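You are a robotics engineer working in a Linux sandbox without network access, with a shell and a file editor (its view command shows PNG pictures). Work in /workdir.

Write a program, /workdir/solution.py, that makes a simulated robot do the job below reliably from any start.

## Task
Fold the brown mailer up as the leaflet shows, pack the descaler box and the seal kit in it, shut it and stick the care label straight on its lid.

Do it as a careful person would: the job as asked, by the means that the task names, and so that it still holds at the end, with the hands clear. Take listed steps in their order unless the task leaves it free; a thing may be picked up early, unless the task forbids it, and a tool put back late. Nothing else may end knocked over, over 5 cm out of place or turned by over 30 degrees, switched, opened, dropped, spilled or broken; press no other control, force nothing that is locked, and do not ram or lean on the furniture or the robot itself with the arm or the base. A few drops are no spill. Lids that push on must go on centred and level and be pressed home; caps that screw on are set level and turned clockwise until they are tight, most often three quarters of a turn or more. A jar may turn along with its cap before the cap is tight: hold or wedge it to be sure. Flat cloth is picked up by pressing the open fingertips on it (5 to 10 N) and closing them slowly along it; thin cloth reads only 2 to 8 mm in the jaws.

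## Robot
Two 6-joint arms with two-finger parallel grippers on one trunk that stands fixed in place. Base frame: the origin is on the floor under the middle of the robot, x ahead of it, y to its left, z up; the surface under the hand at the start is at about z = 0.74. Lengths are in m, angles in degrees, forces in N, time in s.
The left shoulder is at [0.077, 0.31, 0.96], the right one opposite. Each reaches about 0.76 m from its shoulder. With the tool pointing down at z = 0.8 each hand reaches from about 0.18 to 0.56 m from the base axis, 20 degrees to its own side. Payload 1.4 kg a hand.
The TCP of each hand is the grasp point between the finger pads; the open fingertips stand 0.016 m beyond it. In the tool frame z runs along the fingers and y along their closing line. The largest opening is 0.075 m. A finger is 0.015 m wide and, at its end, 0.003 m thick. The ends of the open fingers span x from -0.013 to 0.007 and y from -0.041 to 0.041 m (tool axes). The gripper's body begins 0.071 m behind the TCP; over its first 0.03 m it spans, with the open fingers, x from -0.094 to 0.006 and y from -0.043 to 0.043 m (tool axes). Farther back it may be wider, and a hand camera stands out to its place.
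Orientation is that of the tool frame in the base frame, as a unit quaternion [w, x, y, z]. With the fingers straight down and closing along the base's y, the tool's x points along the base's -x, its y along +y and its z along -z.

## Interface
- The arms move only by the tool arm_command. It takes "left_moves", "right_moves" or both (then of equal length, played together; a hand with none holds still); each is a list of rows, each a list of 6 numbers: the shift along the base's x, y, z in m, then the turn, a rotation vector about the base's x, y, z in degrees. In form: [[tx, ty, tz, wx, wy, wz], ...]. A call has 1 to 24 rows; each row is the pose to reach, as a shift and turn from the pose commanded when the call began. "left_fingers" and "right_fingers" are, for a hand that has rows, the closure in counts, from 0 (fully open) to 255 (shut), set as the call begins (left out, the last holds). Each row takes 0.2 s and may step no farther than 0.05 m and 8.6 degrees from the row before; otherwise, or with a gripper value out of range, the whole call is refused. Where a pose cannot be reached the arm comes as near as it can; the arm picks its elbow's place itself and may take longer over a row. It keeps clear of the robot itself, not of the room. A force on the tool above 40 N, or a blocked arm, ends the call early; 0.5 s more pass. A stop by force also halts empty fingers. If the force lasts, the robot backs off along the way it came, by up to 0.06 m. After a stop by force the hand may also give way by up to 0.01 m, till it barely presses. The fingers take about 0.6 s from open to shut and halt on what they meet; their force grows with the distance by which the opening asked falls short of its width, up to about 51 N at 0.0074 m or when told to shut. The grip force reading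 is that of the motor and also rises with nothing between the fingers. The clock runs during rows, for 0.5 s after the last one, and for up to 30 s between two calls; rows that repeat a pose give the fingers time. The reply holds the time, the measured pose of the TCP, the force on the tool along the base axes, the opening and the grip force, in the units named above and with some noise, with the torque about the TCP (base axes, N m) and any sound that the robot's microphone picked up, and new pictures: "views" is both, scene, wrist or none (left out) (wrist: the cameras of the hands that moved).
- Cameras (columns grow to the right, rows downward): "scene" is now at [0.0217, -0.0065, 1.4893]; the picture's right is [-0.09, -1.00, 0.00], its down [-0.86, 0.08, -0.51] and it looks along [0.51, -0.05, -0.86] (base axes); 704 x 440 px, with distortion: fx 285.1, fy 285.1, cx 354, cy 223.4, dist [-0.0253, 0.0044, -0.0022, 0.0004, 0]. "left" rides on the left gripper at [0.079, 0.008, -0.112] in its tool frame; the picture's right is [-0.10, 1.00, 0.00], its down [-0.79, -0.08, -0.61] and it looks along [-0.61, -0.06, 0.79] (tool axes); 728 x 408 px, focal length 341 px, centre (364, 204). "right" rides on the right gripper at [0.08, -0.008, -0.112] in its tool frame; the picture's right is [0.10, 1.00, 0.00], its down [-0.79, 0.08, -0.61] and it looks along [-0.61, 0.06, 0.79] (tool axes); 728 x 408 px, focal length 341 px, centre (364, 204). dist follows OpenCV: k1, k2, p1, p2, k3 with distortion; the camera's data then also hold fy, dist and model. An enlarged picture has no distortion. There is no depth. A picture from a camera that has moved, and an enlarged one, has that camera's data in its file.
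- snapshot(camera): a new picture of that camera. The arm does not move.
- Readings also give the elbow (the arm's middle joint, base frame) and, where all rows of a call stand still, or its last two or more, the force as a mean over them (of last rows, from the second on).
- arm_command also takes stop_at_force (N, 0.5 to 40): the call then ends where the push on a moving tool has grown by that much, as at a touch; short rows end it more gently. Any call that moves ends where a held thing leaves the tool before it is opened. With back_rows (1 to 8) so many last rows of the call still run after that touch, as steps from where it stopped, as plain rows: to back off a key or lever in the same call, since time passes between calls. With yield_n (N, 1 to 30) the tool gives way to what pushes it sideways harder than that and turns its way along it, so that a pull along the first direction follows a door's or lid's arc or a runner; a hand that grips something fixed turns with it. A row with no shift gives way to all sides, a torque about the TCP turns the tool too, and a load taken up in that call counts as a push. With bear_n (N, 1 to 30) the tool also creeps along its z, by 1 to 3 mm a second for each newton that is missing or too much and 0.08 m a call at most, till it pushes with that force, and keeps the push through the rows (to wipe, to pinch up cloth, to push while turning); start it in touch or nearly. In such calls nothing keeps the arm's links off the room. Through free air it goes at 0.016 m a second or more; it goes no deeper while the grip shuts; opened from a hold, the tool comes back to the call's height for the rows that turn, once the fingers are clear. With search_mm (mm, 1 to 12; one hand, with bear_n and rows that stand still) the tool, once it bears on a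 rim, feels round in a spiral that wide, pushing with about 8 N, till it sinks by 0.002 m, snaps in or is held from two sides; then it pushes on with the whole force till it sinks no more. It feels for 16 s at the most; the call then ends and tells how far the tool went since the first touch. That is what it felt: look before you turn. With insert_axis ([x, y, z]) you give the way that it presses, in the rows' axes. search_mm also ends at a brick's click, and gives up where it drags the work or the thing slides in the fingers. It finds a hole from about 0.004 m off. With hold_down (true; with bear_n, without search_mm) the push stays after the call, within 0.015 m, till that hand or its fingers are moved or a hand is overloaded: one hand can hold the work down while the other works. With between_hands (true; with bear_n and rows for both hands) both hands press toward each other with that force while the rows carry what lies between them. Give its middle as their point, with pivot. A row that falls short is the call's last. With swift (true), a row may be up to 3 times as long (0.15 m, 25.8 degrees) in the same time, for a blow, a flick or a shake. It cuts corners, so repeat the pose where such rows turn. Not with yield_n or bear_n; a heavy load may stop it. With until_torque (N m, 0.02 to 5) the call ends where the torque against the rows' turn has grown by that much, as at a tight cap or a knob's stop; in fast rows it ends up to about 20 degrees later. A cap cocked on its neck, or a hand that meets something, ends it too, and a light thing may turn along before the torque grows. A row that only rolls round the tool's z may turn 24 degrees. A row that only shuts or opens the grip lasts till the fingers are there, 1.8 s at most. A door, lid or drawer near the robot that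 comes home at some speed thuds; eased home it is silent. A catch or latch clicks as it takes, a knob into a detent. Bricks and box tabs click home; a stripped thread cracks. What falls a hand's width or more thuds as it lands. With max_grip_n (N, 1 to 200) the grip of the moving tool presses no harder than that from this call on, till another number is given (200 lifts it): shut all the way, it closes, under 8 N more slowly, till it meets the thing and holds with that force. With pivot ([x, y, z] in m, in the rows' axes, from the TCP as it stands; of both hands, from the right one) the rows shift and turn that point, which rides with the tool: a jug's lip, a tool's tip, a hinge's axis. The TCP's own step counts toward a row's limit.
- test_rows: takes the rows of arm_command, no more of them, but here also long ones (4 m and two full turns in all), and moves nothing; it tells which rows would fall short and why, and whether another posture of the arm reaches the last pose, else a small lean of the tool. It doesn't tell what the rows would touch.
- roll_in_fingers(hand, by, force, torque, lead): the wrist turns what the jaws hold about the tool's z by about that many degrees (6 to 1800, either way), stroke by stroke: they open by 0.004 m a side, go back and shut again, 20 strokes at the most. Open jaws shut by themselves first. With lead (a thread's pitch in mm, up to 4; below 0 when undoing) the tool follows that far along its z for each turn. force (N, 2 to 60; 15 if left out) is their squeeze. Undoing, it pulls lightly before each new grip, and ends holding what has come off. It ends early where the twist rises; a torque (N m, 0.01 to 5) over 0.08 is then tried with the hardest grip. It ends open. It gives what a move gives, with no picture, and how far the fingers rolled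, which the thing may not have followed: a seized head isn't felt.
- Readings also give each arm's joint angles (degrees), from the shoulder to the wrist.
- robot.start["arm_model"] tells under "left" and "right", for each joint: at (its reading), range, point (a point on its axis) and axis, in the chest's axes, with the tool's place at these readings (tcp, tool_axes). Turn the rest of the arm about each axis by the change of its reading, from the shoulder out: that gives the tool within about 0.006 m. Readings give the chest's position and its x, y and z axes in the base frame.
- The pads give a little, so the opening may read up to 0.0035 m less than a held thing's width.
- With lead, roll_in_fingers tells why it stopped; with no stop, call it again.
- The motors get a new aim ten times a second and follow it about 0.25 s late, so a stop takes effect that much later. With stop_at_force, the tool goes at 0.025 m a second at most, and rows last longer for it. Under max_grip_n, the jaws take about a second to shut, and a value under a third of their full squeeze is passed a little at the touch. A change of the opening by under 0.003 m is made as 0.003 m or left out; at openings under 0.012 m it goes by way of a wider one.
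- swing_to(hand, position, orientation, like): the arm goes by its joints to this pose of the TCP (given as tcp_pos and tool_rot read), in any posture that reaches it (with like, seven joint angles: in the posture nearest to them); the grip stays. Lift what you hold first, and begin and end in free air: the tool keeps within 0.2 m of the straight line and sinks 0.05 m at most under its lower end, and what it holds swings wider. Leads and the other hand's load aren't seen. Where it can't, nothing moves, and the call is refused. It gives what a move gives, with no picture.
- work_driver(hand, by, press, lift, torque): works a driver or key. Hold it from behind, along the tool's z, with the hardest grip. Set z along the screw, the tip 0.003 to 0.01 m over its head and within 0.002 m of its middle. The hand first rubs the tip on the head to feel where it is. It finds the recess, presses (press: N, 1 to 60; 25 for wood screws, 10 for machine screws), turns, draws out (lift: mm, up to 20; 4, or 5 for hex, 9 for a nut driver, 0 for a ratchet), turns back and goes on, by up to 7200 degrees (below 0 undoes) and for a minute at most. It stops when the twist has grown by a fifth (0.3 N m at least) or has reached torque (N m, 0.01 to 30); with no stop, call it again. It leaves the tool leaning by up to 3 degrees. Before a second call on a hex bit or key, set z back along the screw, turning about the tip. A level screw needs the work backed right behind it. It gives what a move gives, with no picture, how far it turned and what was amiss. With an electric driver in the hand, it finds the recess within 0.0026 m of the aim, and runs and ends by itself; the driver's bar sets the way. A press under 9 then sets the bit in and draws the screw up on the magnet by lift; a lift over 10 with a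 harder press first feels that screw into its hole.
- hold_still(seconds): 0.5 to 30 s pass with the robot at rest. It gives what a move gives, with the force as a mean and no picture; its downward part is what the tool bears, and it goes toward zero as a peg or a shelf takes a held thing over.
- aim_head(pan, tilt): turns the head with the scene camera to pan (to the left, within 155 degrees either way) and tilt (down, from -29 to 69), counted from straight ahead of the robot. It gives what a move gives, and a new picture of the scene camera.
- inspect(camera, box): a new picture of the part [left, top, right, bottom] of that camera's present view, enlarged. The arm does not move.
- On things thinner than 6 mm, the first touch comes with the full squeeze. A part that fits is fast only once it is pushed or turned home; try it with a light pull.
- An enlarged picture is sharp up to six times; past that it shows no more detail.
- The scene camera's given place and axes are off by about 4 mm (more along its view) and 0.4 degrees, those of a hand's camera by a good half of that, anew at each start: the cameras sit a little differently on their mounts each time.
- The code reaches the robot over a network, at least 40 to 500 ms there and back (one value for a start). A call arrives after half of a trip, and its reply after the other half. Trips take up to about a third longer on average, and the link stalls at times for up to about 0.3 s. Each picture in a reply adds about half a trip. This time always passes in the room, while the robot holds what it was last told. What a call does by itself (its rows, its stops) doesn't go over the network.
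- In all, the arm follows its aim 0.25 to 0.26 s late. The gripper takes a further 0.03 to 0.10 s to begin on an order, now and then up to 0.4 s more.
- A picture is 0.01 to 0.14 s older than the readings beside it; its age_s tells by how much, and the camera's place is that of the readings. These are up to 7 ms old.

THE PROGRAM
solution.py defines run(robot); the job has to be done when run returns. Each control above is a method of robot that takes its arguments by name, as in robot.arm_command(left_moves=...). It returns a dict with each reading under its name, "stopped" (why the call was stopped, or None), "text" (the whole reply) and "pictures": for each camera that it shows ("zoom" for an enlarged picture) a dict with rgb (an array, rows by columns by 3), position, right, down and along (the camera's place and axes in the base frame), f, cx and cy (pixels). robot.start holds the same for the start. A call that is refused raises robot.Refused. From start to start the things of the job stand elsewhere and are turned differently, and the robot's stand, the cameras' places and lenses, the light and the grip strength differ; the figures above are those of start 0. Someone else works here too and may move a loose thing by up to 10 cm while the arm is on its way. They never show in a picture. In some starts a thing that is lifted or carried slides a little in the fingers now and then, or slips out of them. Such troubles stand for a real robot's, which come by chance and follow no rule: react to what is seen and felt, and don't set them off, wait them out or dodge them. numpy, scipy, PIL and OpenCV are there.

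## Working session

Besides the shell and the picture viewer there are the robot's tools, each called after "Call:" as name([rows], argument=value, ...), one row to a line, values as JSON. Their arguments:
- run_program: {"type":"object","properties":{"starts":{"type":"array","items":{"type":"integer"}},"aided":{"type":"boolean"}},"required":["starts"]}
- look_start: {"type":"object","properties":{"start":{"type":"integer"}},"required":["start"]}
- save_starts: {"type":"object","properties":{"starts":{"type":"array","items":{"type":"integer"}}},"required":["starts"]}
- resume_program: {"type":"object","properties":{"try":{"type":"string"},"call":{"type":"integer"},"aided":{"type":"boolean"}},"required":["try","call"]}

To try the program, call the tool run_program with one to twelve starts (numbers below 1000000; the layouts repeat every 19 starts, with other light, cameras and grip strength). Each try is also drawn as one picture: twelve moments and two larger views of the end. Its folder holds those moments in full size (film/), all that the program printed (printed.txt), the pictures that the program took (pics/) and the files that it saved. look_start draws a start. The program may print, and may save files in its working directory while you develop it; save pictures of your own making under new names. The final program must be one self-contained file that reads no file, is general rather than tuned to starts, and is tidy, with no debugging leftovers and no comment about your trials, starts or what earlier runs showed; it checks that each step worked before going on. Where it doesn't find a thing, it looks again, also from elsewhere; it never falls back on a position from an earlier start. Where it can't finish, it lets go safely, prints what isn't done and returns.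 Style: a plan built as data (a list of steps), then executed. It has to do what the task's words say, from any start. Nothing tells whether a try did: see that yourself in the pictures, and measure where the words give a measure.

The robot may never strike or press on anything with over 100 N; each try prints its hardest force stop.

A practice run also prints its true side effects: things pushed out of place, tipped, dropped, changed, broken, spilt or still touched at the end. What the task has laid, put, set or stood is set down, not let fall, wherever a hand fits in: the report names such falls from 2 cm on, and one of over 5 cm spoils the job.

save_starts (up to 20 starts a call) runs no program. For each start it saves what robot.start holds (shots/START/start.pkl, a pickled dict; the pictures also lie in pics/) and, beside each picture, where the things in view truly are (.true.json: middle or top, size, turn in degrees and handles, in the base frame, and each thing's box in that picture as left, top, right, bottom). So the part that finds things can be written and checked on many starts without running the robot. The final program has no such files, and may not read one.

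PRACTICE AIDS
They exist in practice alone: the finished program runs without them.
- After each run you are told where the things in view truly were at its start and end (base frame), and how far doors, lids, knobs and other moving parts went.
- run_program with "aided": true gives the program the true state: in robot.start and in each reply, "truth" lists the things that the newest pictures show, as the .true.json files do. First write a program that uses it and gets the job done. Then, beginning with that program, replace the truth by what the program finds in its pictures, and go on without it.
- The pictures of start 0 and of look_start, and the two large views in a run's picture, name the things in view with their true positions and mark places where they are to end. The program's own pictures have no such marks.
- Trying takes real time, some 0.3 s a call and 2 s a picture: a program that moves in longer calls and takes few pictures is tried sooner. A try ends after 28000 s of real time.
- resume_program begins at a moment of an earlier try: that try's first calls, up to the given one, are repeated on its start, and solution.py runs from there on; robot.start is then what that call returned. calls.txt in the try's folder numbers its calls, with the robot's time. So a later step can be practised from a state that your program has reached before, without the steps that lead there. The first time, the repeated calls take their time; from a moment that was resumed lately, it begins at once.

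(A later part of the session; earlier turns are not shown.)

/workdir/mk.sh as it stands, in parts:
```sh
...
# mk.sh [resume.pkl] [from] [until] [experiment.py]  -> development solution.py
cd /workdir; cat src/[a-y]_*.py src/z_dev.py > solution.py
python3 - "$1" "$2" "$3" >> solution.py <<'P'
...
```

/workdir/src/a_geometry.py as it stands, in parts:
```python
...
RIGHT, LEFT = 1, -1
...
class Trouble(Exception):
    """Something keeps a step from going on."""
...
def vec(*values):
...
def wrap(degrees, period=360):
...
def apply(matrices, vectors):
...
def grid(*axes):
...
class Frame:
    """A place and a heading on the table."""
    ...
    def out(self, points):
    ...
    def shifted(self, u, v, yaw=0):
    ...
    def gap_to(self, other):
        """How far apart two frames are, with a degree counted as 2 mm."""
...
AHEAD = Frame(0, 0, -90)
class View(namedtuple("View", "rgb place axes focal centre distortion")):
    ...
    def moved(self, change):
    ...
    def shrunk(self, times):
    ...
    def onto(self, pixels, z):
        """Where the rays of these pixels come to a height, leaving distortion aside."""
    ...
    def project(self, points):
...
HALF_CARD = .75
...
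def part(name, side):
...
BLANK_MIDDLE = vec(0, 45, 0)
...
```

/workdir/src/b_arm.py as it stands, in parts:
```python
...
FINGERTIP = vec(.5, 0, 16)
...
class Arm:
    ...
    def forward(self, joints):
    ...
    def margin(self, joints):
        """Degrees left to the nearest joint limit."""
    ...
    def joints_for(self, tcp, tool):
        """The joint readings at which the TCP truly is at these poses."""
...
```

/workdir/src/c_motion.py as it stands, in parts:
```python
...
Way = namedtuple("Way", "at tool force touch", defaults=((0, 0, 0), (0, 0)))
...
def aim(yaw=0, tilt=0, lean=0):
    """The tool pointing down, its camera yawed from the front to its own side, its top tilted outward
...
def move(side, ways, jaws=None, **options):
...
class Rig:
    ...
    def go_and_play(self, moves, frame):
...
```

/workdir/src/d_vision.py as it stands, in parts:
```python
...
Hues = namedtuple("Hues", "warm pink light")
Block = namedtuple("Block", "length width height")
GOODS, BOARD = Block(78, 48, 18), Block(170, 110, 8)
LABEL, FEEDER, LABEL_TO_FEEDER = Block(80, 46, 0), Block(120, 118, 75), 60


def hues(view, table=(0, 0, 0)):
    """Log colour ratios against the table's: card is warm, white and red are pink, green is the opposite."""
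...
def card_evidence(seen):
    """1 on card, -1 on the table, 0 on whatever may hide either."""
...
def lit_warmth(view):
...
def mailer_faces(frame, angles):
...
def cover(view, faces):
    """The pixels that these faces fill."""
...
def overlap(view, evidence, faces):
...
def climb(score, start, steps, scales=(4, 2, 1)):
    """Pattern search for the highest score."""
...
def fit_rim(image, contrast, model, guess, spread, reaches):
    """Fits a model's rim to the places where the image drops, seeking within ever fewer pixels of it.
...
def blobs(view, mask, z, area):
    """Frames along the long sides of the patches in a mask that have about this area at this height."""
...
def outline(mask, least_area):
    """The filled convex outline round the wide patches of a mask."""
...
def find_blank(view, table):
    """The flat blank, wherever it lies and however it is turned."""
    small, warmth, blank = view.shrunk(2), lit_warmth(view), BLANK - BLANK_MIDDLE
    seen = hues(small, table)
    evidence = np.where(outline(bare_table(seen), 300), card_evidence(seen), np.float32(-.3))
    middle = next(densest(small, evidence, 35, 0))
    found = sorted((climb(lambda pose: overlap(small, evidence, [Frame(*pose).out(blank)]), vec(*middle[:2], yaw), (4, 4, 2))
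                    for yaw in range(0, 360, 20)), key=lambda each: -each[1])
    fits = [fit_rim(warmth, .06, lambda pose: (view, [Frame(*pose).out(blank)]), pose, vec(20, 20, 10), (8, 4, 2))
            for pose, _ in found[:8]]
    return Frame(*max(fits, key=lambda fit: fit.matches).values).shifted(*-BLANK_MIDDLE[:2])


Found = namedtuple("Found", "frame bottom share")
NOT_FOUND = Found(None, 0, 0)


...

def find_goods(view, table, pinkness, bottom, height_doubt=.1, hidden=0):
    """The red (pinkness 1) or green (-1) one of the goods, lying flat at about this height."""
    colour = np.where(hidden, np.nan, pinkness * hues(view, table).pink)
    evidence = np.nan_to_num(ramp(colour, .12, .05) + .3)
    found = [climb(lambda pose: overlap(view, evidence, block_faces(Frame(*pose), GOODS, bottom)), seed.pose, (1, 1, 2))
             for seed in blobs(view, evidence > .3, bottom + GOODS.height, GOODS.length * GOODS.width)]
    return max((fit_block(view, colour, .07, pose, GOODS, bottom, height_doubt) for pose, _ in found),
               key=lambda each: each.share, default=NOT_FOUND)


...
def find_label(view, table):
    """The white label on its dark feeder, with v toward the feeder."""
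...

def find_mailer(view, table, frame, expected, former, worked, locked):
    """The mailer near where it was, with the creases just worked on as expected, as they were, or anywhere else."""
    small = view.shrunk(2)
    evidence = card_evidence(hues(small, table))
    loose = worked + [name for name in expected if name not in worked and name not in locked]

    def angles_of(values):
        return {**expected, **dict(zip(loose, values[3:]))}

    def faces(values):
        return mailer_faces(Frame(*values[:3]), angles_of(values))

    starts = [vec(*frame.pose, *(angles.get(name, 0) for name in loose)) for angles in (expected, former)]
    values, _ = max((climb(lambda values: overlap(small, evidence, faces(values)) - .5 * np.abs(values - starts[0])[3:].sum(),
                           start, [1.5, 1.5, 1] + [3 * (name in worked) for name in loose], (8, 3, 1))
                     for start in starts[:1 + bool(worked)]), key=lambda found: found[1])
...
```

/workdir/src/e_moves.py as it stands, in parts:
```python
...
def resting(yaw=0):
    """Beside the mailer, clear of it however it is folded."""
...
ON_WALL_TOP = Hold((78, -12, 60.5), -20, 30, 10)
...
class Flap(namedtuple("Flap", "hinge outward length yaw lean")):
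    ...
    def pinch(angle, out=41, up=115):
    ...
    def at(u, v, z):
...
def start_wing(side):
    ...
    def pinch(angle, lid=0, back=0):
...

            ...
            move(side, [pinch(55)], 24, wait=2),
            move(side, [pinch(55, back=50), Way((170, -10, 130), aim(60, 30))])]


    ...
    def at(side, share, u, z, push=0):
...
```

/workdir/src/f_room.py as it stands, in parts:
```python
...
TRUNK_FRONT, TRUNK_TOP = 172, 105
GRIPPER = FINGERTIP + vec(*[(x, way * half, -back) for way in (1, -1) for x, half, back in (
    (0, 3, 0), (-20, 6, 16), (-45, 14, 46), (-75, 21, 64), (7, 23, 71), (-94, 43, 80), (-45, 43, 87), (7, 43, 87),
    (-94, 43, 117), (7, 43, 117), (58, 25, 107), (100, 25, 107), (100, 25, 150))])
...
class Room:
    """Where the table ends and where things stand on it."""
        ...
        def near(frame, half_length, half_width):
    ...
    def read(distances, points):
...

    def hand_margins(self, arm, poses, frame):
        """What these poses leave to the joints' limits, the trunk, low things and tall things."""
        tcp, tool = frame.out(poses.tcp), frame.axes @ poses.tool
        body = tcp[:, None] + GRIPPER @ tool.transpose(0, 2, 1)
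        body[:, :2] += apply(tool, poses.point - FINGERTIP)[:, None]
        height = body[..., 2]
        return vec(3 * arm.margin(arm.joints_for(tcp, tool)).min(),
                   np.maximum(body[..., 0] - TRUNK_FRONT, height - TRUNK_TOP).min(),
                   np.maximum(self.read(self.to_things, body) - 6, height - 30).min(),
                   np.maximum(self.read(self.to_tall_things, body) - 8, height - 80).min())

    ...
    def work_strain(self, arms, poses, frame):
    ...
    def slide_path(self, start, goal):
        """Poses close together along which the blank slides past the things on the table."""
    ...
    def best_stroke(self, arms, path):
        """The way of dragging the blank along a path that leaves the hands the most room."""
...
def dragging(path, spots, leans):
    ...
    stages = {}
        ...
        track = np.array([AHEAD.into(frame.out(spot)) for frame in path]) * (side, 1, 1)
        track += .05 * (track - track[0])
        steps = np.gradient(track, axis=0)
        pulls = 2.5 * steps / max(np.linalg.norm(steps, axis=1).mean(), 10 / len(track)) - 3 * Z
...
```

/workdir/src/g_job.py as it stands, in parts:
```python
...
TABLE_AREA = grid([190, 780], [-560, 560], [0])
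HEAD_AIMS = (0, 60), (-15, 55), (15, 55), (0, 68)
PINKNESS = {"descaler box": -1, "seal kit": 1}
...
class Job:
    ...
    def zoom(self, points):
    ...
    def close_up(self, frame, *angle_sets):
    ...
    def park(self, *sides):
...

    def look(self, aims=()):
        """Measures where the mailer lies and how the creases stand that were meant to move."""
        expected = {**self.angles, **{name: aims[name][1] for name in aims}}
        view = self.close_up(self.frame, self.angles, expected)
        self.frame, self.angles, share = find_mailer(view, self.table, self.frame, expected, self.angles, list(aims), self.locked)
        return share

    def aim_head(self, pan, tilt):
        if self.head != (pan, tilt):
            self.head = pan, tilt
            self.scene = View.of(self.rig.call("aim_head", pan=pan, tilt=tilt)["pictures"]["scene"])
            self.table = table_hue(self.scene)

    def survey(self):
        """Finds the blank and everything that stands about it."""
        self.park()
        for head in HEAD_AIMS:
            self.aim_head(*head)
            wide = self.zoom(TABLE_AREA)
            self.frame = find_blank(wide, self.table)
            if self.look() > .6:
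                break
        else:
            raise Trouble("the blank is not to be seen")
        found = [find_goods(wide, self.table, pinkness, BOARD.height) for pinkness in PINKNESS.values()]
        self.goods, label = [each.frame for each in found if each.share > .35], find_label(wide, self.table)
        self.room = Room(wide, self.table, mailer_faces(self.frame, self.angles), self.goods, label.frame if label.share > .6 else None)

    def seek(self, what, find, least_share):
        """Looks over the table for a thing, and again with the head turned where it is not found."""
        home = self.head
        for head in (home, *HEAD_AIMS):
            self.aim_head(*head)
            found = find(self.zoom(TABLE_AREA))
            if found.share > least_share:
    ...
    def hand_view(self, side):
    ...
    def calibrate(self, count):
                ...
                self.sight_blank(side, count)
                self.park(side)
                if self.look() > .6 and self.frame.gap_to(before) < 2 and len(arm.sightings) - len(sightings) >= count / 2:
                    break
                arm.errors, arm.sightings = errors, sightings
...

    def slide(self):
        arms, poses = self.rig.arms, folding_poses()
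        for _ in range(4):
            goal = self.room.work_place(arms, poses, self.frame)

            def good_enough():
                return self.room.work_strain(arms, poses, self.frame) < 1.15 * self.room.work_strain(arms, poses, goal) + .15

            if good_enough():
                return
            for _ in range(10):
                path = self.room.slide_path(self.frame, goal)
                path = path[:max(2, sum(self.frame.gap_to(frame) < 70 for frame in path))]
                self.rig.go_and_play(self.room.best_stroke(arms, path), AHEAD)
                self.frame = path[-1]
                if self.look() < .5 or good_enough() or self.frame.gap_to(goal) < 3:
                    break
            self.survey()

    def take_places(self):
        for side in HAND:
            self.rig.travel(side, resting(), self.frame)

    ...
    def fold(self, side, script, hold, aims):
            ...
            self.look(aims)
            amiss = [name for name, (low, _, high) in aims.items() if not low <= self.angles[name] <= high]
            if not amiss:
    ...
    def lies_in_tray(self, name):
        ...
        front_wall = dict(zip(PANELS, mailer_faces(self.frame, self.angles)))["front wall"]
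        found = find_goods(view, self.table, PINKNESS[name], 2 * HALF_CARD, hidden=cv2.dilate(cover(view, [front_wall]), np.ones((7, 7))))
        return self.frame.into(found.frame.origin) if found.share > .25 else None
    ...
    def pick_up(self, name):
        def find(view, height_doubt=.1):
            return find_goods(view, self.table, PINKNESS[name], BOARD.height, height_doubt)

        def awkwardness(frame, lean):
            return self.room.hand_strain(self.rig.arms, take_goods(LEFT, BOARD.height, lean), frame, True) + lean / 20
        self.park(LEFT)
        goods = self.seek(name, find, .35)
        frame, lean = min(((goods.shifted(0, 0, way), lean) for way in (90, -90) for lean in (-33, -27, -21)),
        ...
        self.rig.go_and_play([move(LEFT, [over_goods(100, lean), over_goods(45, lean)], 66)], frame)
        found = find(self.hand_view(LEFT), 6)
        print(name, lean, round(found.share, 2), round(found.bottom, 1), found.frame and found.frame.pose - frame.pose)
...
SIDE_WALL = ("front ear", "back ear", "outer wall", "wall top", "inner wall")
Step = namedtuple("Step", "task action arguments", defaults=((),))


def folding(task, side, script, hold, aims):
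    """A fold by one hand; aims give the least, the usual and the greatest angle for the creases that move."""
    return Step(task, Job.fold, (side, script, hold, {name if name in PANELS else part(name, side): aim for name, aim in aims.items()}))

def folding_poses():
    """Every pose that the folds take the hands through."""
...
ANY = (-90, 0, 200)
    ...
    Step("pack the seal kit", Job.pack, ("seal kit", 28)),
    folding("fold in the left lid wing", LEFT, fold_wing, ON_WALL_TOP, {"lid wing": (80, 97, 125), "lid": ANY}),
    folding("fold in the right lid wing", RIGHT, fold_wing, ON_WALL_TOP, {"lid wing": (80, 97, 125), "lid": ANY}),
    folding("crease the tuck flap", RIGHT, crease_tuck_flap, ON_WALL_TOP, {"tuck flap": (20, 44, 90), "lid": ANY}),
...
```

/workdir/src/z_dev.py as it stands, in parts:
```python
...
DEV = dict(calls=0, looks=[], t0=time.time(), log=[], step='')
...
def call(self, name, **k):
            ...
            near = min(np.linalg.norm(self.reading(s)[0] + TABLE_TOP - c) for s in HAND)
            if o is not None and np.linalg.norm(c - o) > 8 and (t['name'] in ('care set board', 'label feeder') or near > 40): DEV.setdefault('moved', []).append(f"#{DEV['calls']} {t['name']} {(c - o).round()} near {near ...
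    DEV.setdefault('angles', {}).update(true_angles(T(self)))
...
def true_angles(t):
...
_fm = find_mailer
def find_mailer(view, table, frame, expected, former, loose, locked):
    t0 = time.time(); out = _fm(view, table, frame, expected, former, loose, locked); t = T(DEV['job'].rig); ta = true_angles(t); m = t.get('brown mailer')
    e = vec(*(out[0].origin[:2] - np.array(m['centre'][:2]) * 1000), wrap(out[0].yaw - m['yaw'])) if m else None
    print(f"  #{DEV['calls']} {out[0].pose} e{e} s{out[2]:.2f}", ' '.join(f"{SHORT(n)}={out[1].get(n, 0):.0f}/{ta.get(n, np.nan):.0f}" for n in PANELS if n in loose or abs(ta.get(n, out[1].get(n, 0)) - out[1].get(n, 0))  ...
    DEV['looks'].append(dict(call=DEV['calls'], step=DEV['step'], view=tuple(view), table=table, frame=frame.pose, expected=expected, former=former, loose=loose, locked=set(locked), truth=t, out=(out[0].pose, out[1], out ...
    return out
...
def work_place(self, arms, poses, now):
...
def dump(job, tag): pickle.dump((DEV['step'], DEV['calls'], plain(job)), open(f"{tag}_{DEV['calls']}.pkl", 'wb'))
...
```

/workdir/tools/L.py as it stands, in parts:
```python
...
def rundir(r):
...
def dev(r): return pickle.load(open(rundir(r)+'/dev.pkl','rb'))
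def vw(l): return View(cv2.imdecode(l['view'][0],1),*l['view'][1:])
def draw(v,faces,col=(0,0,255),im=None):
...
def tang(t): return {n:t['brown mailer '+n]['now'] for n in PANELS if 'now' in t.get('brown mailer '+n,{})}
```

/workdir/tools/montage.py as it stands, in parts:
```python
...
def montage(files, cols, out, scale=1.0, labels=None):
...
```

View /workdir/scratch/m.png

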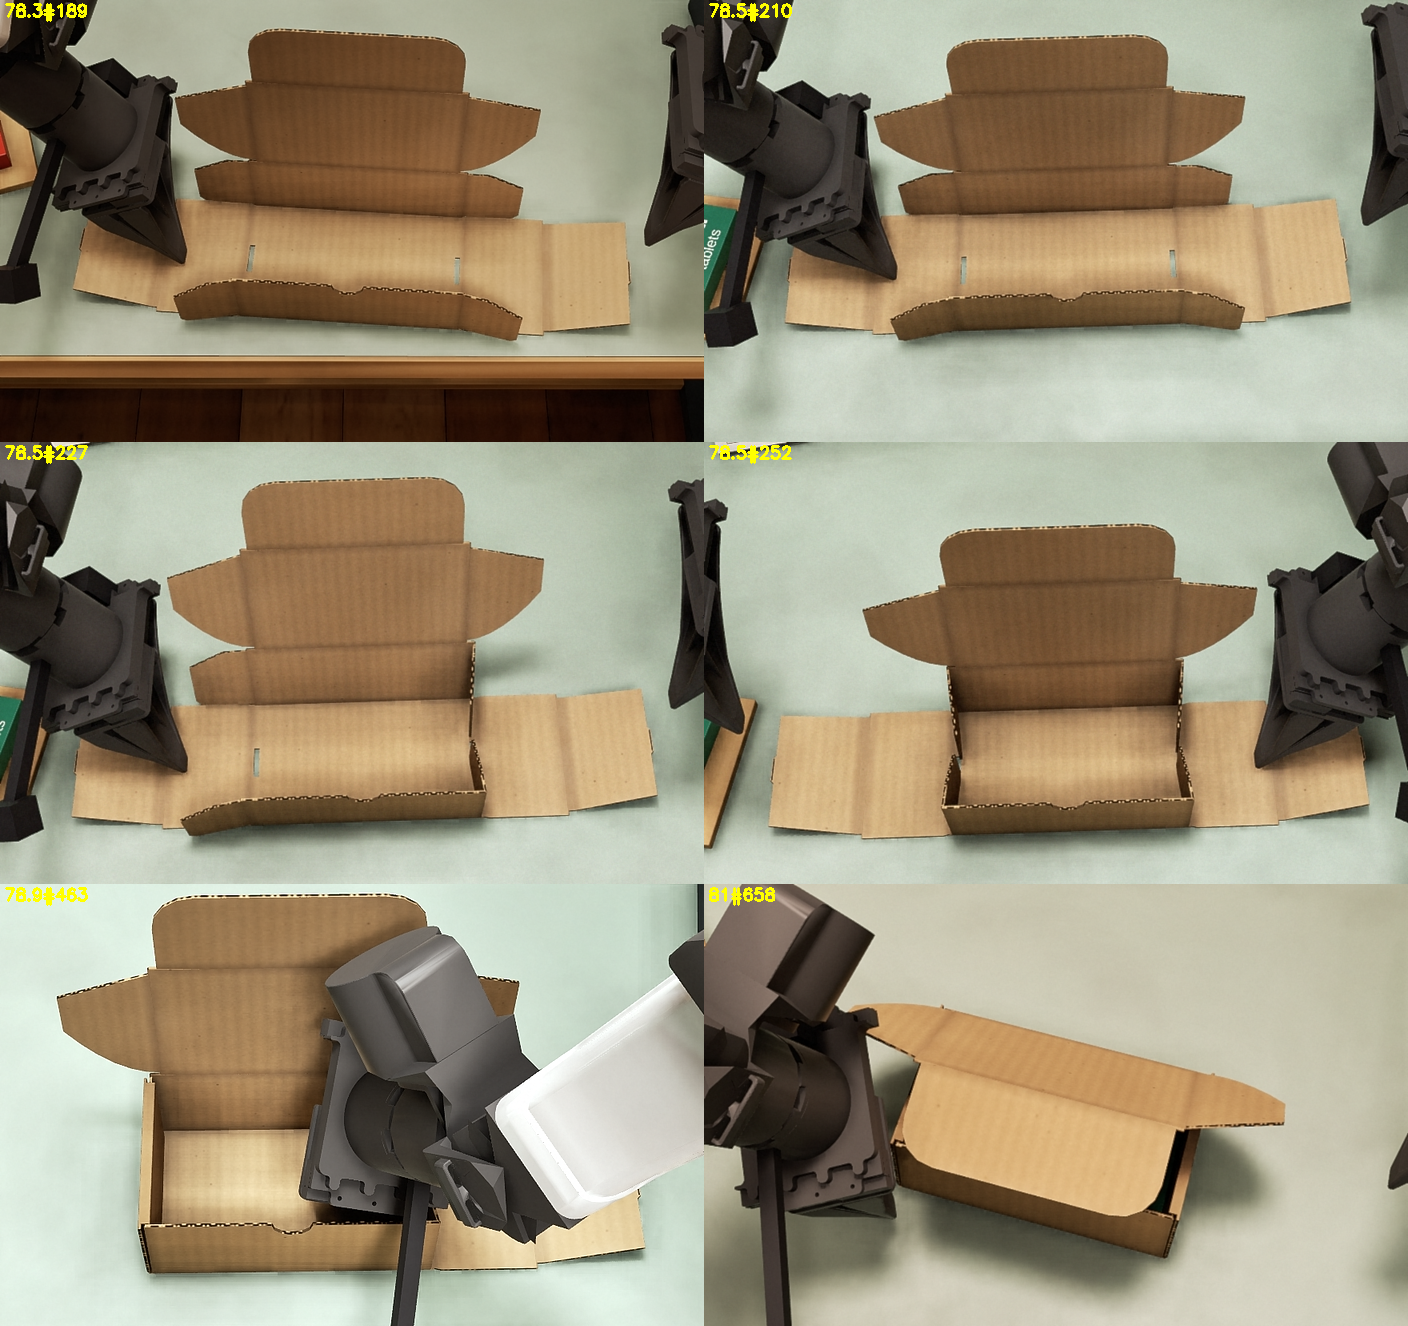

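```bash
cd /workdir && python3 - <<'P'
s=open('src/d_vision.py').read()
a=s.index('def find_mailer(')
s=s[:a]+'''def sharpness(view):
    """High on the edges and corrugated rims of the card, a little below zero on its faces."""
    light = hues(view).light
    slope = np.hypot(*np.gradient(light))
    return np.clip(cv2.GaussianBlur(slope, (0, 0), 1.5) / .04 - .5, -.3, 1)


def visible_edges(view, faces):
    lines = np.zeros(view.rgb.shape[:2], np.uint8)
    for face in sorted(faces, key=lambda face: -np.linalg.norm(face.mean(0) - view.place)):
        corners = [np.int32(8 * np.clip(view.project(face) - .5, -9999, 9999))]
        cv2.polylines(cv2.fillPoly(lines, corners, 0, shift=3), corners, True, 1, shift=3)
    return lines


def find_mailer(view, table, on_table, frame, angles, ranges, locked):
    """The mailer near where it was, and its creases: those just worked on may stand anywhere in their ranges.

    Returns its frame, its angles and the share of it in which bare table shows.
    """
    small, edges = view.shrunk(2), sharpness(view)
    pixels = grid(*map(np.arange, small.rgb.shape[:2]))[:, ::-1] + .5
    evidence = card_evidence(hues(small, table)) * on_table(small.onto(pixels, 0)).reshape(small.rgb.shape[:2])
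    loose = list(ranges) + [name for name in angles if name not in ranges and name not in locked]
    usual = vec(*frame.pose, *(angles[name] for name in loose))

    def angles_of(values):
        return {**angles, **dict(zip(loose, values[3:]))}

    def faces(values):
        return mailer_faces(Frame(*values[:3]), angles_of(values))

    def score(values):
        if any(not low <= angle <= high for angle, (low, high) in zip(values[3:], ranges.values())):
            return -np.inf
        shape = faces(values)
        return overlap(small, evidence, shape) + EW * edges[visible_edges(view, shape) > 0].sum() - PW * np.abs(values - usual)[3:].sum()

    values = usual
    for _ in range(2):
        values, _ = climb(score, values, [.7, .7, .5] + [0] * len(loose), (16, 6, 2, 1))
        for index, (low, high) in enumerate(ranges.values(), 3):
            trials = np.tile(values, (int(high - low) // 3 + 1, 1))
            trials[:, index] = np.linspace(low, high, len(trials))
            values = max([values, *trials], key=score)
    values, _ = climb(score, values, [.5, .5, .3] + [1.5] * len(loose), (2, 1))
    fit = fit_rim(lit_warmth(view), .06, lambda values: (view, faces(values)), values, vec(3, 3, 2, *[1.5] * len(loose)), (5, 3, 2))
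    bare = cv2.mean(np.float32(evidence < -.5), cover(small, faces(fit.values)))[0]
    return Frame(*fit.values[:3]), angles_of(fit.values), bare


EW, PW = 1., .5
'''
open('src/d_vision.py','w').write(s)
P
cat > scratch/t_est.py <<'P'
exec(open('/workdir/tools/L.py').read())
import time; from multiprocessing import Pool
cv2.setNumThreads(1)
SHORT=lambda n:''.join(w[0] for w in n.split()) if ' ' in n else n
def rng(n):
    for k,v in (('ear',(-40,130)),('wing',(-30,130)),('inner',(0,45)),('wall',(0,115)),('tuck',(-5,115)),('lid',(-20,95))):
        if k in n: return v
def work(run):
    D=dev(run); out=[]; acc={}; log=iter(D['log']); n=0; base=None; est={}; room=None
    for l in D['looks']:
        while n<l['call']:
            try: n,_,_,_,r,_,_=next(log)
            except StopIteration: break
            acc.update(tang({x['name']:x for x in r.get('truth') or []}))
        m=l['truth'].get('brown mailer')
        if not m: continue
        e0=vec(*(l['out'][0][:2]-np.array(m['centre'][:2])*1000),wrap(l['out'][0][2]-m['yaw']))
        if not l['expected'] : base=e0; continue
        if room is None:
            rs=D.get('rooms') or dev({'0':'78.0','14':'68.14','5':'78.5'}[rundir(run).split('start')[1]])['rooms']; q=rs[-1]
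            room=Room(vw(q),q['table'],mailer_faces(Frame(*q['frame']),{}),[],None)
        ang={**l['expected']}
        for k in ang:
            if k not in l['loose'] and k not in l['locked'] and k in acc and abs(acc[k]-ang[k])>30: ang[k]=acc[k]
        t0=time.time(); f,a,b=find_mailer(vw(l),l['table'],lambda p:room.read(room.to_edge,p)>3,Frame(*l['frame']),ang,{k:rng(k) for k in l['loose']},l['locked'])
        e=vec(*(f.origin[:2]-np.array(m['centre'][:2])*1000),wrap(f.yaw-m['yaw']))
        out.append(dict(run=run,call=l['call'],step=l['step'],e=e,e0=e0,base=base,bare=b,t=time.time()-t0,ang={k:(a[k],l['out'][1][k],acc.get(k,np.nan)) for k in l['loose']}))
    return out
if __name__=='__main__':
    runs=[a for a in sys.argv[1:] if '=' not in a]
    for a in sys.argv[1:]:
        if '=' in a: exec(a)
    R=sum(Pool(8).map(work,runs),[])
    pickle.dump(R,open('/workdir/scratch/est.pkl','wb'))
    for r in R:
        bad={k:v for k,v in r['ang'].items() if abs(v[0]-v[2])>(12 if 'inner' in k else 6)}
        de=r['e']-r['base'] if r['base'] is not None else np.zeros(3)
        if bad or r['bare']>.03 or np.abs(de).max()>2.5: print(r['run'],r['call'],r['step'][:24],f"bare {r['bare']:.2f}",de,' '.join(f'{SHORT(k)}={v[0]:.0f}({v[1]:.0f})/{v[2]:.0f}' for k,v in bad.items()))
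    for tag,sel in (('early',lambda s:not any(w in s for w in ('roll','pack','in the left lid','in the right lid','tuck','shut','label'))),('late',lambda s:any(w in s for w in ('roll','pack','in the left lid','in the right lid','tuck','shut','label')))):
        for key in ('e','e0'):
            E=np.array([r[key]-r['base'] for r in R if r['base'] is not None and sel(r['step'])]); print(tag,key,len(E),np.round(E.mean(0),1),np.round(E.std(0),1))
    print(len(R),'time',np.mean([r['t'] for r in R]))
P
nproc; time python3 scratch/t_est.py 78.0 78.3 78.5 78.9 70.0 70.5 68.14 69.14 76.14 77.14 81.0 74.14
```

```text
2multiprocessing.pool.RemoteTraceback: 
"""
Traceback (most recent call last):
  File "/workdir/scratch/t_est.py", line 25, in work
    t0=time.time(); f,a,b=find_mailer(vw(l),l['table'],lambda p:room.read(room.to_edge,p)>3,Frame(*l['frame']),ang,{k:rng(k) for k in l['loose']},l['locked'])
                                                                                                                                                  ~^^^^^^^^^^
KeyError: 'locked'
"""

The above exception was the direct cause of the following exception:

Traceback (most recent call last):
  File "/workdir/scratch/t_est.py", line 33, in <module>
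    R=sum(Pool(8).map(work,runs),[])
          ~~~~~~~~~~~^^^^^^^^^^^
KeyError: 'locked'

real	0m51.696s
user	1m39.250s
sys	0m1.508s
```

```bash
cd /workdir && sed -i "s/        if not m: continue/        if not m or 'locked' not in l: continue/; s/Pool(8)/Pool(2)/" scratch/t_est.py; time python3 scratch/t_est.py 78.0 78.3 78.5 78.9 70.0 70.5 69.14 76.14 77.14 81.0 74.14 2>&1 | tail -70
```

```text
78.0 384 pry up the right side fl bare 0.00 [0.7 0.8 0.2] riw=18(19)/6
78.0 500 fold in the left back ea bare 0.00 [ 0.5 -0.1  0. ] lbe=89(86)/97
78.0 507 fold in the left front e bare 0.00 [ 0.4 -0.2  0. ] fw=67(84)/85
76.14 360 shut the lid bare 0.00 [0. 0. 0.] tf=115(90)/88
81.0 658 shut the lid bare 0.00 [0. 0. 0.] tf=68(90)/52
early e 66 [ 0.1 -0.  -0. ] [0.5 0.4 0.4]
early e0 66 [ 0.1 -0.  -0. ] [0.6 0.4 0.4]
late e 37 [-0.3 -0.1 -0.2] [1.  0.9 0.4]
late e0 37 [-0.3 -0.2 -0.2] [1.1 0.8 0.4]
124 time 0.5931152047649506
real	0m38.591s
user	1m14.449s
sys	0m0.473s
```

```bash
cd /workdir && python3 - <<'P'
s=open('scratch/t_est.py').read()
s=s.replace("        t0=time.time(); f,a,b=","""        if NEG:
            if not l['loose'] or not last: last=(l,dict(acc)); continue
            cur=(l,dict(acc)); pl,pacc=last; last=cur
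            f,a,b=find_mailer(vw(pl),l['table'],lambda p:room.read(room.to_edge,p)>3,Frame(*l['frame']),ang,{k:rng(k) for k in l['loose']},l['locked'])
            out.append(dict(run=run,call=l['call'],step=l['step'],e=np.zeros(3),e0=np.zeros(3),base=np.zeros(3),bare=b,t=0,ang={k:(a[k],l['expected'][k],pacc.get(k,0)) for k in l['loose']})); continue
        t0=time.time(); f,a,b=""").replace("est={};","last=None;").replace("def work(run):","NEG=0\ndef work(run):")
open('scratch/t_est.py','w').write(s)
P
time python3 scratch/t_est.py NEG=1 78.0 78.3 78.5 78.9 70.0 70.5 69.14 76.14 77.14 81.0 74.14 2>&1 | tail -70 | head -40
cat > scratch/t_e2.py <<'P'
exec(open('/workdir/tools/L.py').read())
D=dev('78.0'); l=[l for l in D['looks'] if l['call']==507][0]; v=vw(l); E=sharpness(v)
ims=[]
for fw in (67,85):
    im=cv2.cvtColor(np.uint8((E+.3)*190),cv2.COLOR_GRAY2BGR); m=visible_edges(v,mailer_faces(Frame(*l['out'][0]),{**l['out'][1],'front wall':fw})); im[m>0]=(0,0,255); ims.append(im); print(E[m>0].sum())
ims+= [draw(v,[]),cv2.cvtColor(np.uint8((E+.3)*190),cv2.COLOR_GRAY2BGR)]
montage(ims,2,'/workdir/scratch/m.png',1.0,['67','85','',''])
P
python3 scratch/t_e2.py
```

```text
78.0 450 fold up the back wall bare 0.00 [0. 0. 0.] lid=-5(0)/1 rlw=18(27)/29
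78.3 169 fold up the back wall bare 0.00 [0. 0. 0.] rlw=21(27)/29
78.5 190 fold up the back wall bare 0.00 [0. 0. 0.] rlw=21(27)/29
78.9 379 fold up the back wall bare 0.00 [0. 0. 0.] rlw=23(27)/29
early e 47 [0. 0. 0.] [0. 0. 0.]
early e0 47 [0. 0. 0.] [0. 0. 0.]
late e 17 [0. 0. 0.] [0. 0. 0.]
late e0 17 [0. 0. 0.] [0. 0. 0.]
64 time 0.0
2787.6804
2883.5713
real	0m28.814s
user	0m53.466s
sys	0m0.433s
```

View /workdir/scratch/m.png

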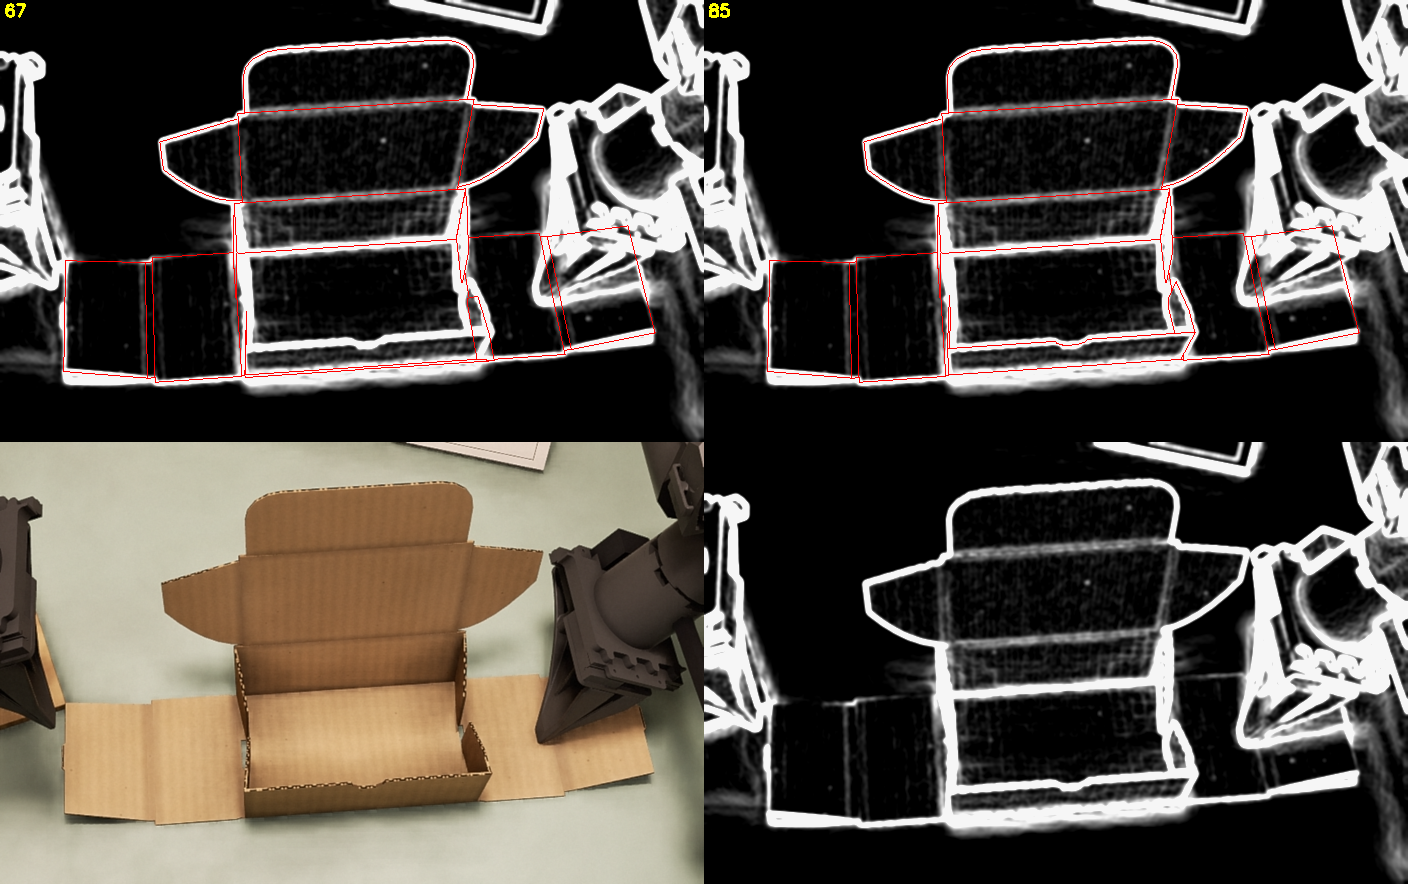

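```bash
cd /workdir && python3 - <<'P'
s=open('src/d_vision.py').read()
s=s.replace('''    light = hues(view).light
    slope = np.hypot(*np.gradient(light))
    return np.clip(cv2.GaussianBlur(slope, (0, 0), 1.5) / .04 - .5, -.3, 1)
''','''    slope = np.tanh(np.hypot(*np.gradient(hues(view).light)) / .08)
    return 2 * cv2.GaussianBlur(slope, (0, 0), 1.3) - cv2.GaussianBlur(slope, (0, 0), 5) - .25
''')
s=s.replace("corners, True, 1, shift=3)\n    return lines","corners, True, 1, 2, shift=3)\n    return lines").replace("EW, PW = 1., .5","EW, PW = .5, .5")
open('src/d_vision.py','w').write(s)
P
R="78.0 78.3 78.5 78.9 70.0 70.5 69.14 76.14 77.14 81.0 74.14"; python3 scratch/t_est.py $R 2>&1 | tail -70;  python3 scratch/t_est.py NEG=1 $R | head -n -5
```

```text
78.0 384 pry up the right side fl bare 0.00 [0.7 0.8 0.2] riw=18(19)/6
81.0 658 shut the lid bare 0.01 [0. 0. 0.] tf=86(90)/52
early e 66 [ 0.1 -0.  -0. ] [0.5 0.4 0.4]
early e0 66 [ 0.1 -0.  -0. ] [0.6 0.4 0.4]
late e 37 [-0.4 -0.2 -0.2] [1.  0.9 0.4]
late e0 37 [-0.3 -0.2 -0.2] [1.1 0.8 0.4]
124 time 0.6126867551957408
78.0 450 fold up the back wall bare 0.00 [0. 0. 0.] rlw=15(27)/29
78.3 169 fold up the back wall bare 0.00 [0. 0. 0.] rlw=22(27)/29
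78.5 190 fold up the back wall bare 0.00 [0. 0. 0.] rlw=23(27)/29
78.9 379 fold up the back wall bare 0.00 [0. 0. 0.] rlw=22(27)/29
```

```bash
cd /workdir && python3 - <<'P'
s=open('src/d_vision.py').read()
a=s.index('def find_mailer(')
s=s[:a]+'''def card_on_table(view, table, on_table):
    """Card evidence for the pixels that have the table top behind them."""
    rows, columns = view.rgb.shape[:2]
    pixels = grid(np.arange(rows), np.arange(columns))[:, ::-1] + .5
    return card_evidence(hues(view, table)) * on_table(view.onto(pixels, 0)).reshape(rows, columns)


def find_mailer(view, table, on_table, frame, angles, worked, locked):
    """The mailer near where it was, with the creases just worked on as expected or anywhere else.

    Returns its frame, its angles and how well card fills its outline.
    """
    small, edges = view.shrunk(2), sharpness(view)
    evidence = card_on_table(small, table, on_table)
    loose = worked + [name for name in angles if name not in worked and name not in locked]
    ranges = [CREASE_RANGES[name.split()[-1]] for name in worked]
    usual = vec(*frame.pose, *(angles[name] for name in loose))

    def angles_of(values):
        return {**angles, **dict(zip(loose, values[3:]))}

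    def faces(values):
        return mailer_faces(Frame(*values[:3]), angles_of(values))

    def score(values):
        if any(not low <= angle <= high for angle, (low, high) in zip(values[3:], ranges)):
            return -np.inf
        shape = faces(values)
        return overlap(small, evidence, shape) + (edges[visible_edges(view, shape) > 0].sum() - np.abs(values - usual)[3:].sum()) / 2

    values = usual
    for _ in range(2):
        values, _ = climb(score, values, [.7, .7, .5] + [0] * len(loose), (16, 6, 2, 1))
        for index, (low, high) in enumerate(ranges, 3):
            trials = np.tile(values, ((high - low) // 3 + 1, 1))
            trials[:, index] = np.linspace(low, high, len(trials))
            values = max([values, *trials], key=score)
    values, _ = climb(score, values, [.5, .5, .3] + [1.5] * len(loose), (2, 1))
    values = fit_rim(lit_warmth(view), .06, lambda values: (view, faces(values)), values, vec(3, 3, 2, *[1.5] * len(loose)), (5, 3, 2)).values
    inside = evidence[cover(small, faces(values)) > 0]
    return Frame(*values[:3]), angles_of(values), ((inside > .5).sum() - 8 * (inside < -.5).sum()) / max(len(inside), 1)


def find_moved_mailer(view, table, on_table, frame, angles):
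    """Roughly where the mailer lies after it was pushed a hand's width or so."""
    evidence, edges = card_on_table(view, table, on_table), sharpness(view)
    shape = mailer_faces(Frame(0, 0, 0), angles)

    def score(pose):
        faces = [Frame(*pose).out(face) for face in shape]
        return overlap(view, evidence, faces) + 2 * edges[visible_edges(view, faces) > 0].sum()

    seeds = sorted(frame.pose + grid(np.arange(-100, 101, 25), np.arange(-100, 101, 25), [-30, 0, 30]), key=score)
    return Frame(*max((climb(score, seed, (2, 2, 2)) for seed in seeds[-6:]), key=lambda found: found[1])[0])
'''
s=s.replace('''LABEL, FEEDER, LABEL_TO_FEEDER =''','''CREASE_RANGES = {"wall": (0, 115), "lid": (-20, 95), "flap": (-5, 115), "ear": (-40, 130), "wing": (-30, 130)}
LABEL, FEEDER, LABEL_TO_FEEDER =''')
s=s.replace('''def find_goods(view, table, pinkness, bottom, height_doubt=.1, hidden=0):
    """The red (pinkness 1) or green (-1) one of the goods, lying flat at about this height."""''','''def find_goods(view, table, pinkness, near, reach, height_doubt=.1, hidden=0):
    """The red (pinkness 1) or green (-1) one of the goods, lying flat within reach of a point and at about its height."""
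    bottom = near[2]''')
s=s.replace('''             for seed in blobs(view, evidence > .3, bottom + GOODS.height, GOODS.length * GOODS.width)]''','''             for seed in blobs(view, evidence > .3, bottom + GOODS.height, GOODS.length * GOODS.width)
             if np.linalg.norm(seed.origin - near) < reach]''')
open('src/d_vision.py','w').write(s)

s=open('src/f_room.py').read()
s=s.replace('''    def hand_margins(self, arm, poses, frame):
        """What these poses leave to the joints' limits, the trunk, low things and tall things."""
        tcp, tool = frame.out(poses.tcp), frame.axes @ poses.tool
        body = tcp[:, None] + GRIPPER @ tool.transpose(0, 2, 1)
        body[:, :2] += apply(tool, poses.point - FINGERTIP)[:, None]
        height = body[..., 2]
        return vec(3 * arm.margin(arm.joints_for(tcp, tool)).min(),
                   np.maximum(body[..., 0] - TRUNK_FRONT, height - TRUNK_TOP).min(),
''','''    def on_table(self, points):
        return self.read(self.to_edge, points) > 3

    def hand_margins(self, arm, poses, frame):
        """What these poses leave to the joints' limits, the trunk, low things and tall things."""
        tcp, tool = frame.out(poses.tcp), frame.axes @ poses.tool
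        joints = arm.joints_for(tcp, tool)
        # The robot keeps clear of its trunk by where it reads the hand to be.
        body, read_body = (at[:, None] + GRIPPER @ axes.transpose(0, 2, 1) for at, axes in ((tcp, tool), arm.forward(joints)))
        read_body = np.where(np.isnan(read_body), body, read_body)
        body[:, :2] += apply(tool, poses.point - FINGERTIP)[:, None]
        height = body[..., 2]
        return vec(3 * arm.margin(joints).min(),
                   np.maximum(read_body[..., 0] - TRUNK_FRONT, read_body[..., 2] - TRUNK_TOP).min(),
''')
s=s.replace('''        track += .05 * (track - track[0])
''','''        track += (track - track[0]) * (.05 + 3 / max(np.linalg.norm(track[-1] - track[0]), 6))
''')
open('src/f_room.py','w').write(s)

s=open('src/g_job.py').read()
a=s.index('    def look(self'); b=s.index('    def aim_head')
s=s[:a]+'''    def look(self, aims=()):
        """Measures where the mailer lies and how the creases stand that were meant to move; seeks it if it has been moved."""
        expected = {**self.angles, **{name: aims[name].usual for name in aims}}
        for _ in range(4):
            before, view = self.frame, self.close_up(self.frame, self.angles, expected)
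            self.frame, angles, fill = find_mailer(view, self.table, self.room.on_table, before, expected, list(aims), self.locked)
            if fill < .2:
                self.frame = find_moved_mailer(self.zoom(TABLE_AREA), self.table, self.room.on_table, before, self.angles)
            elif self.frame.gap_to(before) < 15:
                self.angles = angles
                return
        raise Trouble("the mailer is not to be seen")

'''+s[b:]
a=s.index('    def survey(self'); b=s.index('    def seek')
s=s[:a]+'''    def survey(self):
        """Finds the blank and everything that stands about it."""
        self.park()
        for head in HEAD_AIMS:
            self.aim_head(*head)
            wide = self.zoom(TABLE_AREA)
            blank = find_blank(wide, self.table)
            if blank.share > .45:
                break
        else:
            raise Trouble("the blank is not to be seen")
        self.frame = blank.frame
        self.map_room(wide)
        self.look()

    def map_room(self, view):
        found = [find_goods(view, self.table, pinkness, *ANYWHERE) for pinkness in PINKNESS.values()]
        self.goods, label = [each.frame for each in found if each.share > .35], find_label(view, self.table)
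        self.room = Room(view, self.table, mailer_faces(self.frame, self.angles), self.goods, label.frame if label.share > .6 else None)

'''+s[b:]
s=s.replace('''                self.park(side)
                if self.look() > .6 and self.frame.gap_to(before) < 2''','''                self.park(side)
                self.look()
                if self.frame.gap_to(before) < 2''')
a=s.index('    def slide(self'); b=s.index('    def take_places')
s=s[:a]+'''    def slide(self):
        arms, poses = self.rig.arms, folding_poses()

        def good_enough():
            now, best = (self.room.work_strain(arms, poses, frame) for frame in (self.frame, goal))
            return now < 1.2 * best + .2 or self.frame.gap_to(goal) < 5

        for _ in range(3):
            goal = self.room.work_place(arms, poses, self.frame)
            if good_enough():
                return
            for _ in range(10):
                before, path = self.frame, self.room.slide_path(self.frame, goal)
                path = path[:max(2, sum(before.gap_to(frame) < 70 for frame in path))]
                self.rig.go_and_play(self.room.best_stroke(arms, path), AHEAD)
                self.frame = path[-1]
                self.look()
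                if good_enough() or self.frame.gap_to(before) < 2:
                    break
            self.survey()

'''+s[b:]
s=s.replace("amiss = [name for name, (low, _, high) in aims.items() if not low <= self.angles[name] <= high]","amiss = [name for name, aim in aims.items() if not aim.least <= self.angles[name] <= aim.most]")
s=s.replace("found = find_goods(view, self.table, PINKNESS[name], 2 * HALF_CARD, hidden=cv2.dilate(cover(view, [front_wall]), np.ones((7, 7))))","found = find_goods(view, self.table, PINKNESS[name], self.frame.origin + 2 * HALF_CARD * Z, 70,\n                           hidden=cv2.dilate(cover(view, [front_wall]), np.ones((7, 7))))")
s=s.replace('''        def find(view, height_doubt=.1):
            return find_goods(view, self.table, PINKNESS[name], BOARD.height, height_doubt)

''','')
s=s.replace("goods = self.seek(name, find, .35)","goods = self.seek(name, lambda view: find_goods(view, self.table, PINKNESS[name], *ANYWHERE), .35)")
s=s.replace("found = find(self.hand_view(LEFT), 6)","found = find_goods(self.hand_view(LEFT), self.table, PINKNESS[name], frame.origin + BOARD.height * Z, 40, 6)")
s=s.replace('''HEAD_AIMS =''','''ANYWHERE = vec(450, 0, BOARD.height), 650
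HEAD_AIMS =''')
s=s.replace('''Step = namedtuple("Step", "task action arguments", defaults=((),))
''','''Step = namedtuple("Step", "task action arguments", defaults=((),))
Aim = namedtuple("Aim", "least usual most")
''').replace("part(name, side): aim for name, aim in aims.items()}","part(name, side): Aim(*aim) for name, aim in aims.items()}")
s=s.replace('''    folding("fold in the left lid wing"''','''    folding("turn the left lid wing forward", LEFT, start_wing, ON_WALL_TOP, {"lid wing": (30, 54, 125), "lid": ANY}),
    folding("fold in the left lid wing"''').replace('''    folding("fold in the right lid wing"''','''    folding("turn the right lid wing forward", RIGHT, start_wing, ON_WALL_TOP, {"lid wing": (30, 54, 125), "lid": ANY}),
    folding("fold in the right lid wing"''')
open('src/g_job.py','w').write(s)

s=open('src/d_vision.py').read()
s=s.replace('''    return Frame(*max(fits, key=lambda fit: fit.matches).values).shifted(*-BLANK_MIDDLE[:2])


Found = namedtuple("Found", "frame bottom share")
NOT_FOUND = Found(None, 0, 0)
''','''    best = max(fits, key=lambda fit: fit.matches)
    return Found(Frame(*best.values).shifted(*-BLANK_MIDDLE[:2]), 0, best.share)
''').replace('''Block = namedtuple("Block", "length width height")
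''','''Block = namedtuple("Block", "length width height")
Found = namedtuple("Found", "frame bottom share")
NOT_FOUND = Found(None, 0, 0)
''')
open('src/d_vision.py','w').write(s)

s=open('src/e_moves.py').read()
s=s.replace('''            move(side, [pinch(55, back=50), Way((170, -10, 130), aim(60, 30))])]''','''            move(side, [pinch(55, back=50), Way((170, -10, 130), aim(60, 30)), resting(45)])]''')
open('src/e_moves.py','w').write(s)

s=open('src/z_dev.py').read()
s=s.replace("def find_mailer(view, table, frame, expected, former, loose, locked):","def find_mailer(view, table, on_table, frame, expected, loose, locked):").replace("_fm(view, table, frame, expected, former, loose, locked)","_fm(view, table, on_table, frame, expected, loose, locked)").replace("former=former","former=dict(DEV['job'].angles)")
s=s.replace("ta = true_angles(t); m =","ta = DEV.get('angles', {}); m =")
s=s.replace("if n in loose or abs(ta.get(n, out[1].get(n, 0)) - out[1].get(n, 0)) > 4.5))","if n in loose or abs(ta.get(n, out[1].get(n, 0)) - out[1].get(n, 0)) > (13 if 'inner' in n or 'top' in n else 6)))")
s=s.replace("(t['name'] in ('care set board', 'label feeder') or near > 40): DEV","(t['name'] in ('care set board', 'label feeder') or near > 40) and not ('slide' in DEV['step'] and t['name'] == 'brown mailer' and name == 'arm_command' and len(k) > 3): DEV")
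open('src/z_dev.py','w').write(s)
s=open('scratch/t_est.py').read()
s=s.replace("{k:rng(k) for k in l['loose']}","l['loose']").replace("r['bare']>.03","r['bare']<.5")
open('scratch/t_est.py','w').write(s)
P
R="78.0 78.3 78.5 78.9 70.0 70.5 69.14 76.14 77.14 81.0 74.14"; python3 scratch/t_est.py $R 2>&1 | tail -70; cat scratch/t_vis.py | head -30
```

```text
78.0 384 pry up the right side fl bare 0.87 [0.7 0.8 0.2] riw=18(19)/6
78.0 599 fold in the left lid win bare 0.46 [ 1.  -0.3  0.1] 
76.14 350 crease the tuck flap bare 0.47 [0. 0. 0.] 
81.0 658 shut the lid bare 0.89 [0. 0. 0.] tf=86(90)/52
early e 66 [ 0.1 -0.  -0. ] [0.5 0.4 0.4]
early e0 66 [ 0.1 -0.  -0. ] [0.6 0.4 0.4]
late e 37 [-0.4 -0.2 -0.2] [1.  0.9 0.4]
late e0 37 [-0.3 -0.2 -0.2] [1.1 0.8 0.4]
124 time 0.6367592773129863
exec(open('/workdir/tools/L.py').read())
import json,time
def err(f,T,n,per=360):
    if f is None: return 'none'
    if n not in T: return f'?{f.pose}'
    return vec(*(f.origin[:2]-np.array(T[n]['centre'][:2])*1000),wrap(f.yaw-T[n]['yaw'],per))
def test(tag,v,tb,T):
    t0=time.time(); b=find_blank(v,tb); t1=time.time(); r=find_goods(v,tb,1,8); g=find_goods(v,tb,-1,8); l=find_label(v,tb)
    print(tag,err(b,T,'brown mailer'),'red',err(r[0],T,'seal kit',180),f'{r[2]:.2f}','grn',err(g[0],T,'descaler box',180),f'{g[2]:.2f}','lab',err(l[0],T,'care label'),f'{l[2]:.2f}',round(t1-t0,1))
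if len(sys.argv)>1:
    for r in sys.argv[1:]:
        D=dev(r)
        for l in D.get('rooms') or []: test(r,vw(l),l['table'],l['truth'])
else:
  for s in range(19):
    st=pickle.load(open(f'/workdir/shots/{s}/start.pkl','rb')); v=View.of(st['pictures']['scene'])
    test(s,v,table_hue(v),{t['name']:t for f in glob.glob(f'/workdir/shots/{s}/pics/*.true.json') for t in json.load(open(f))['things']})
```

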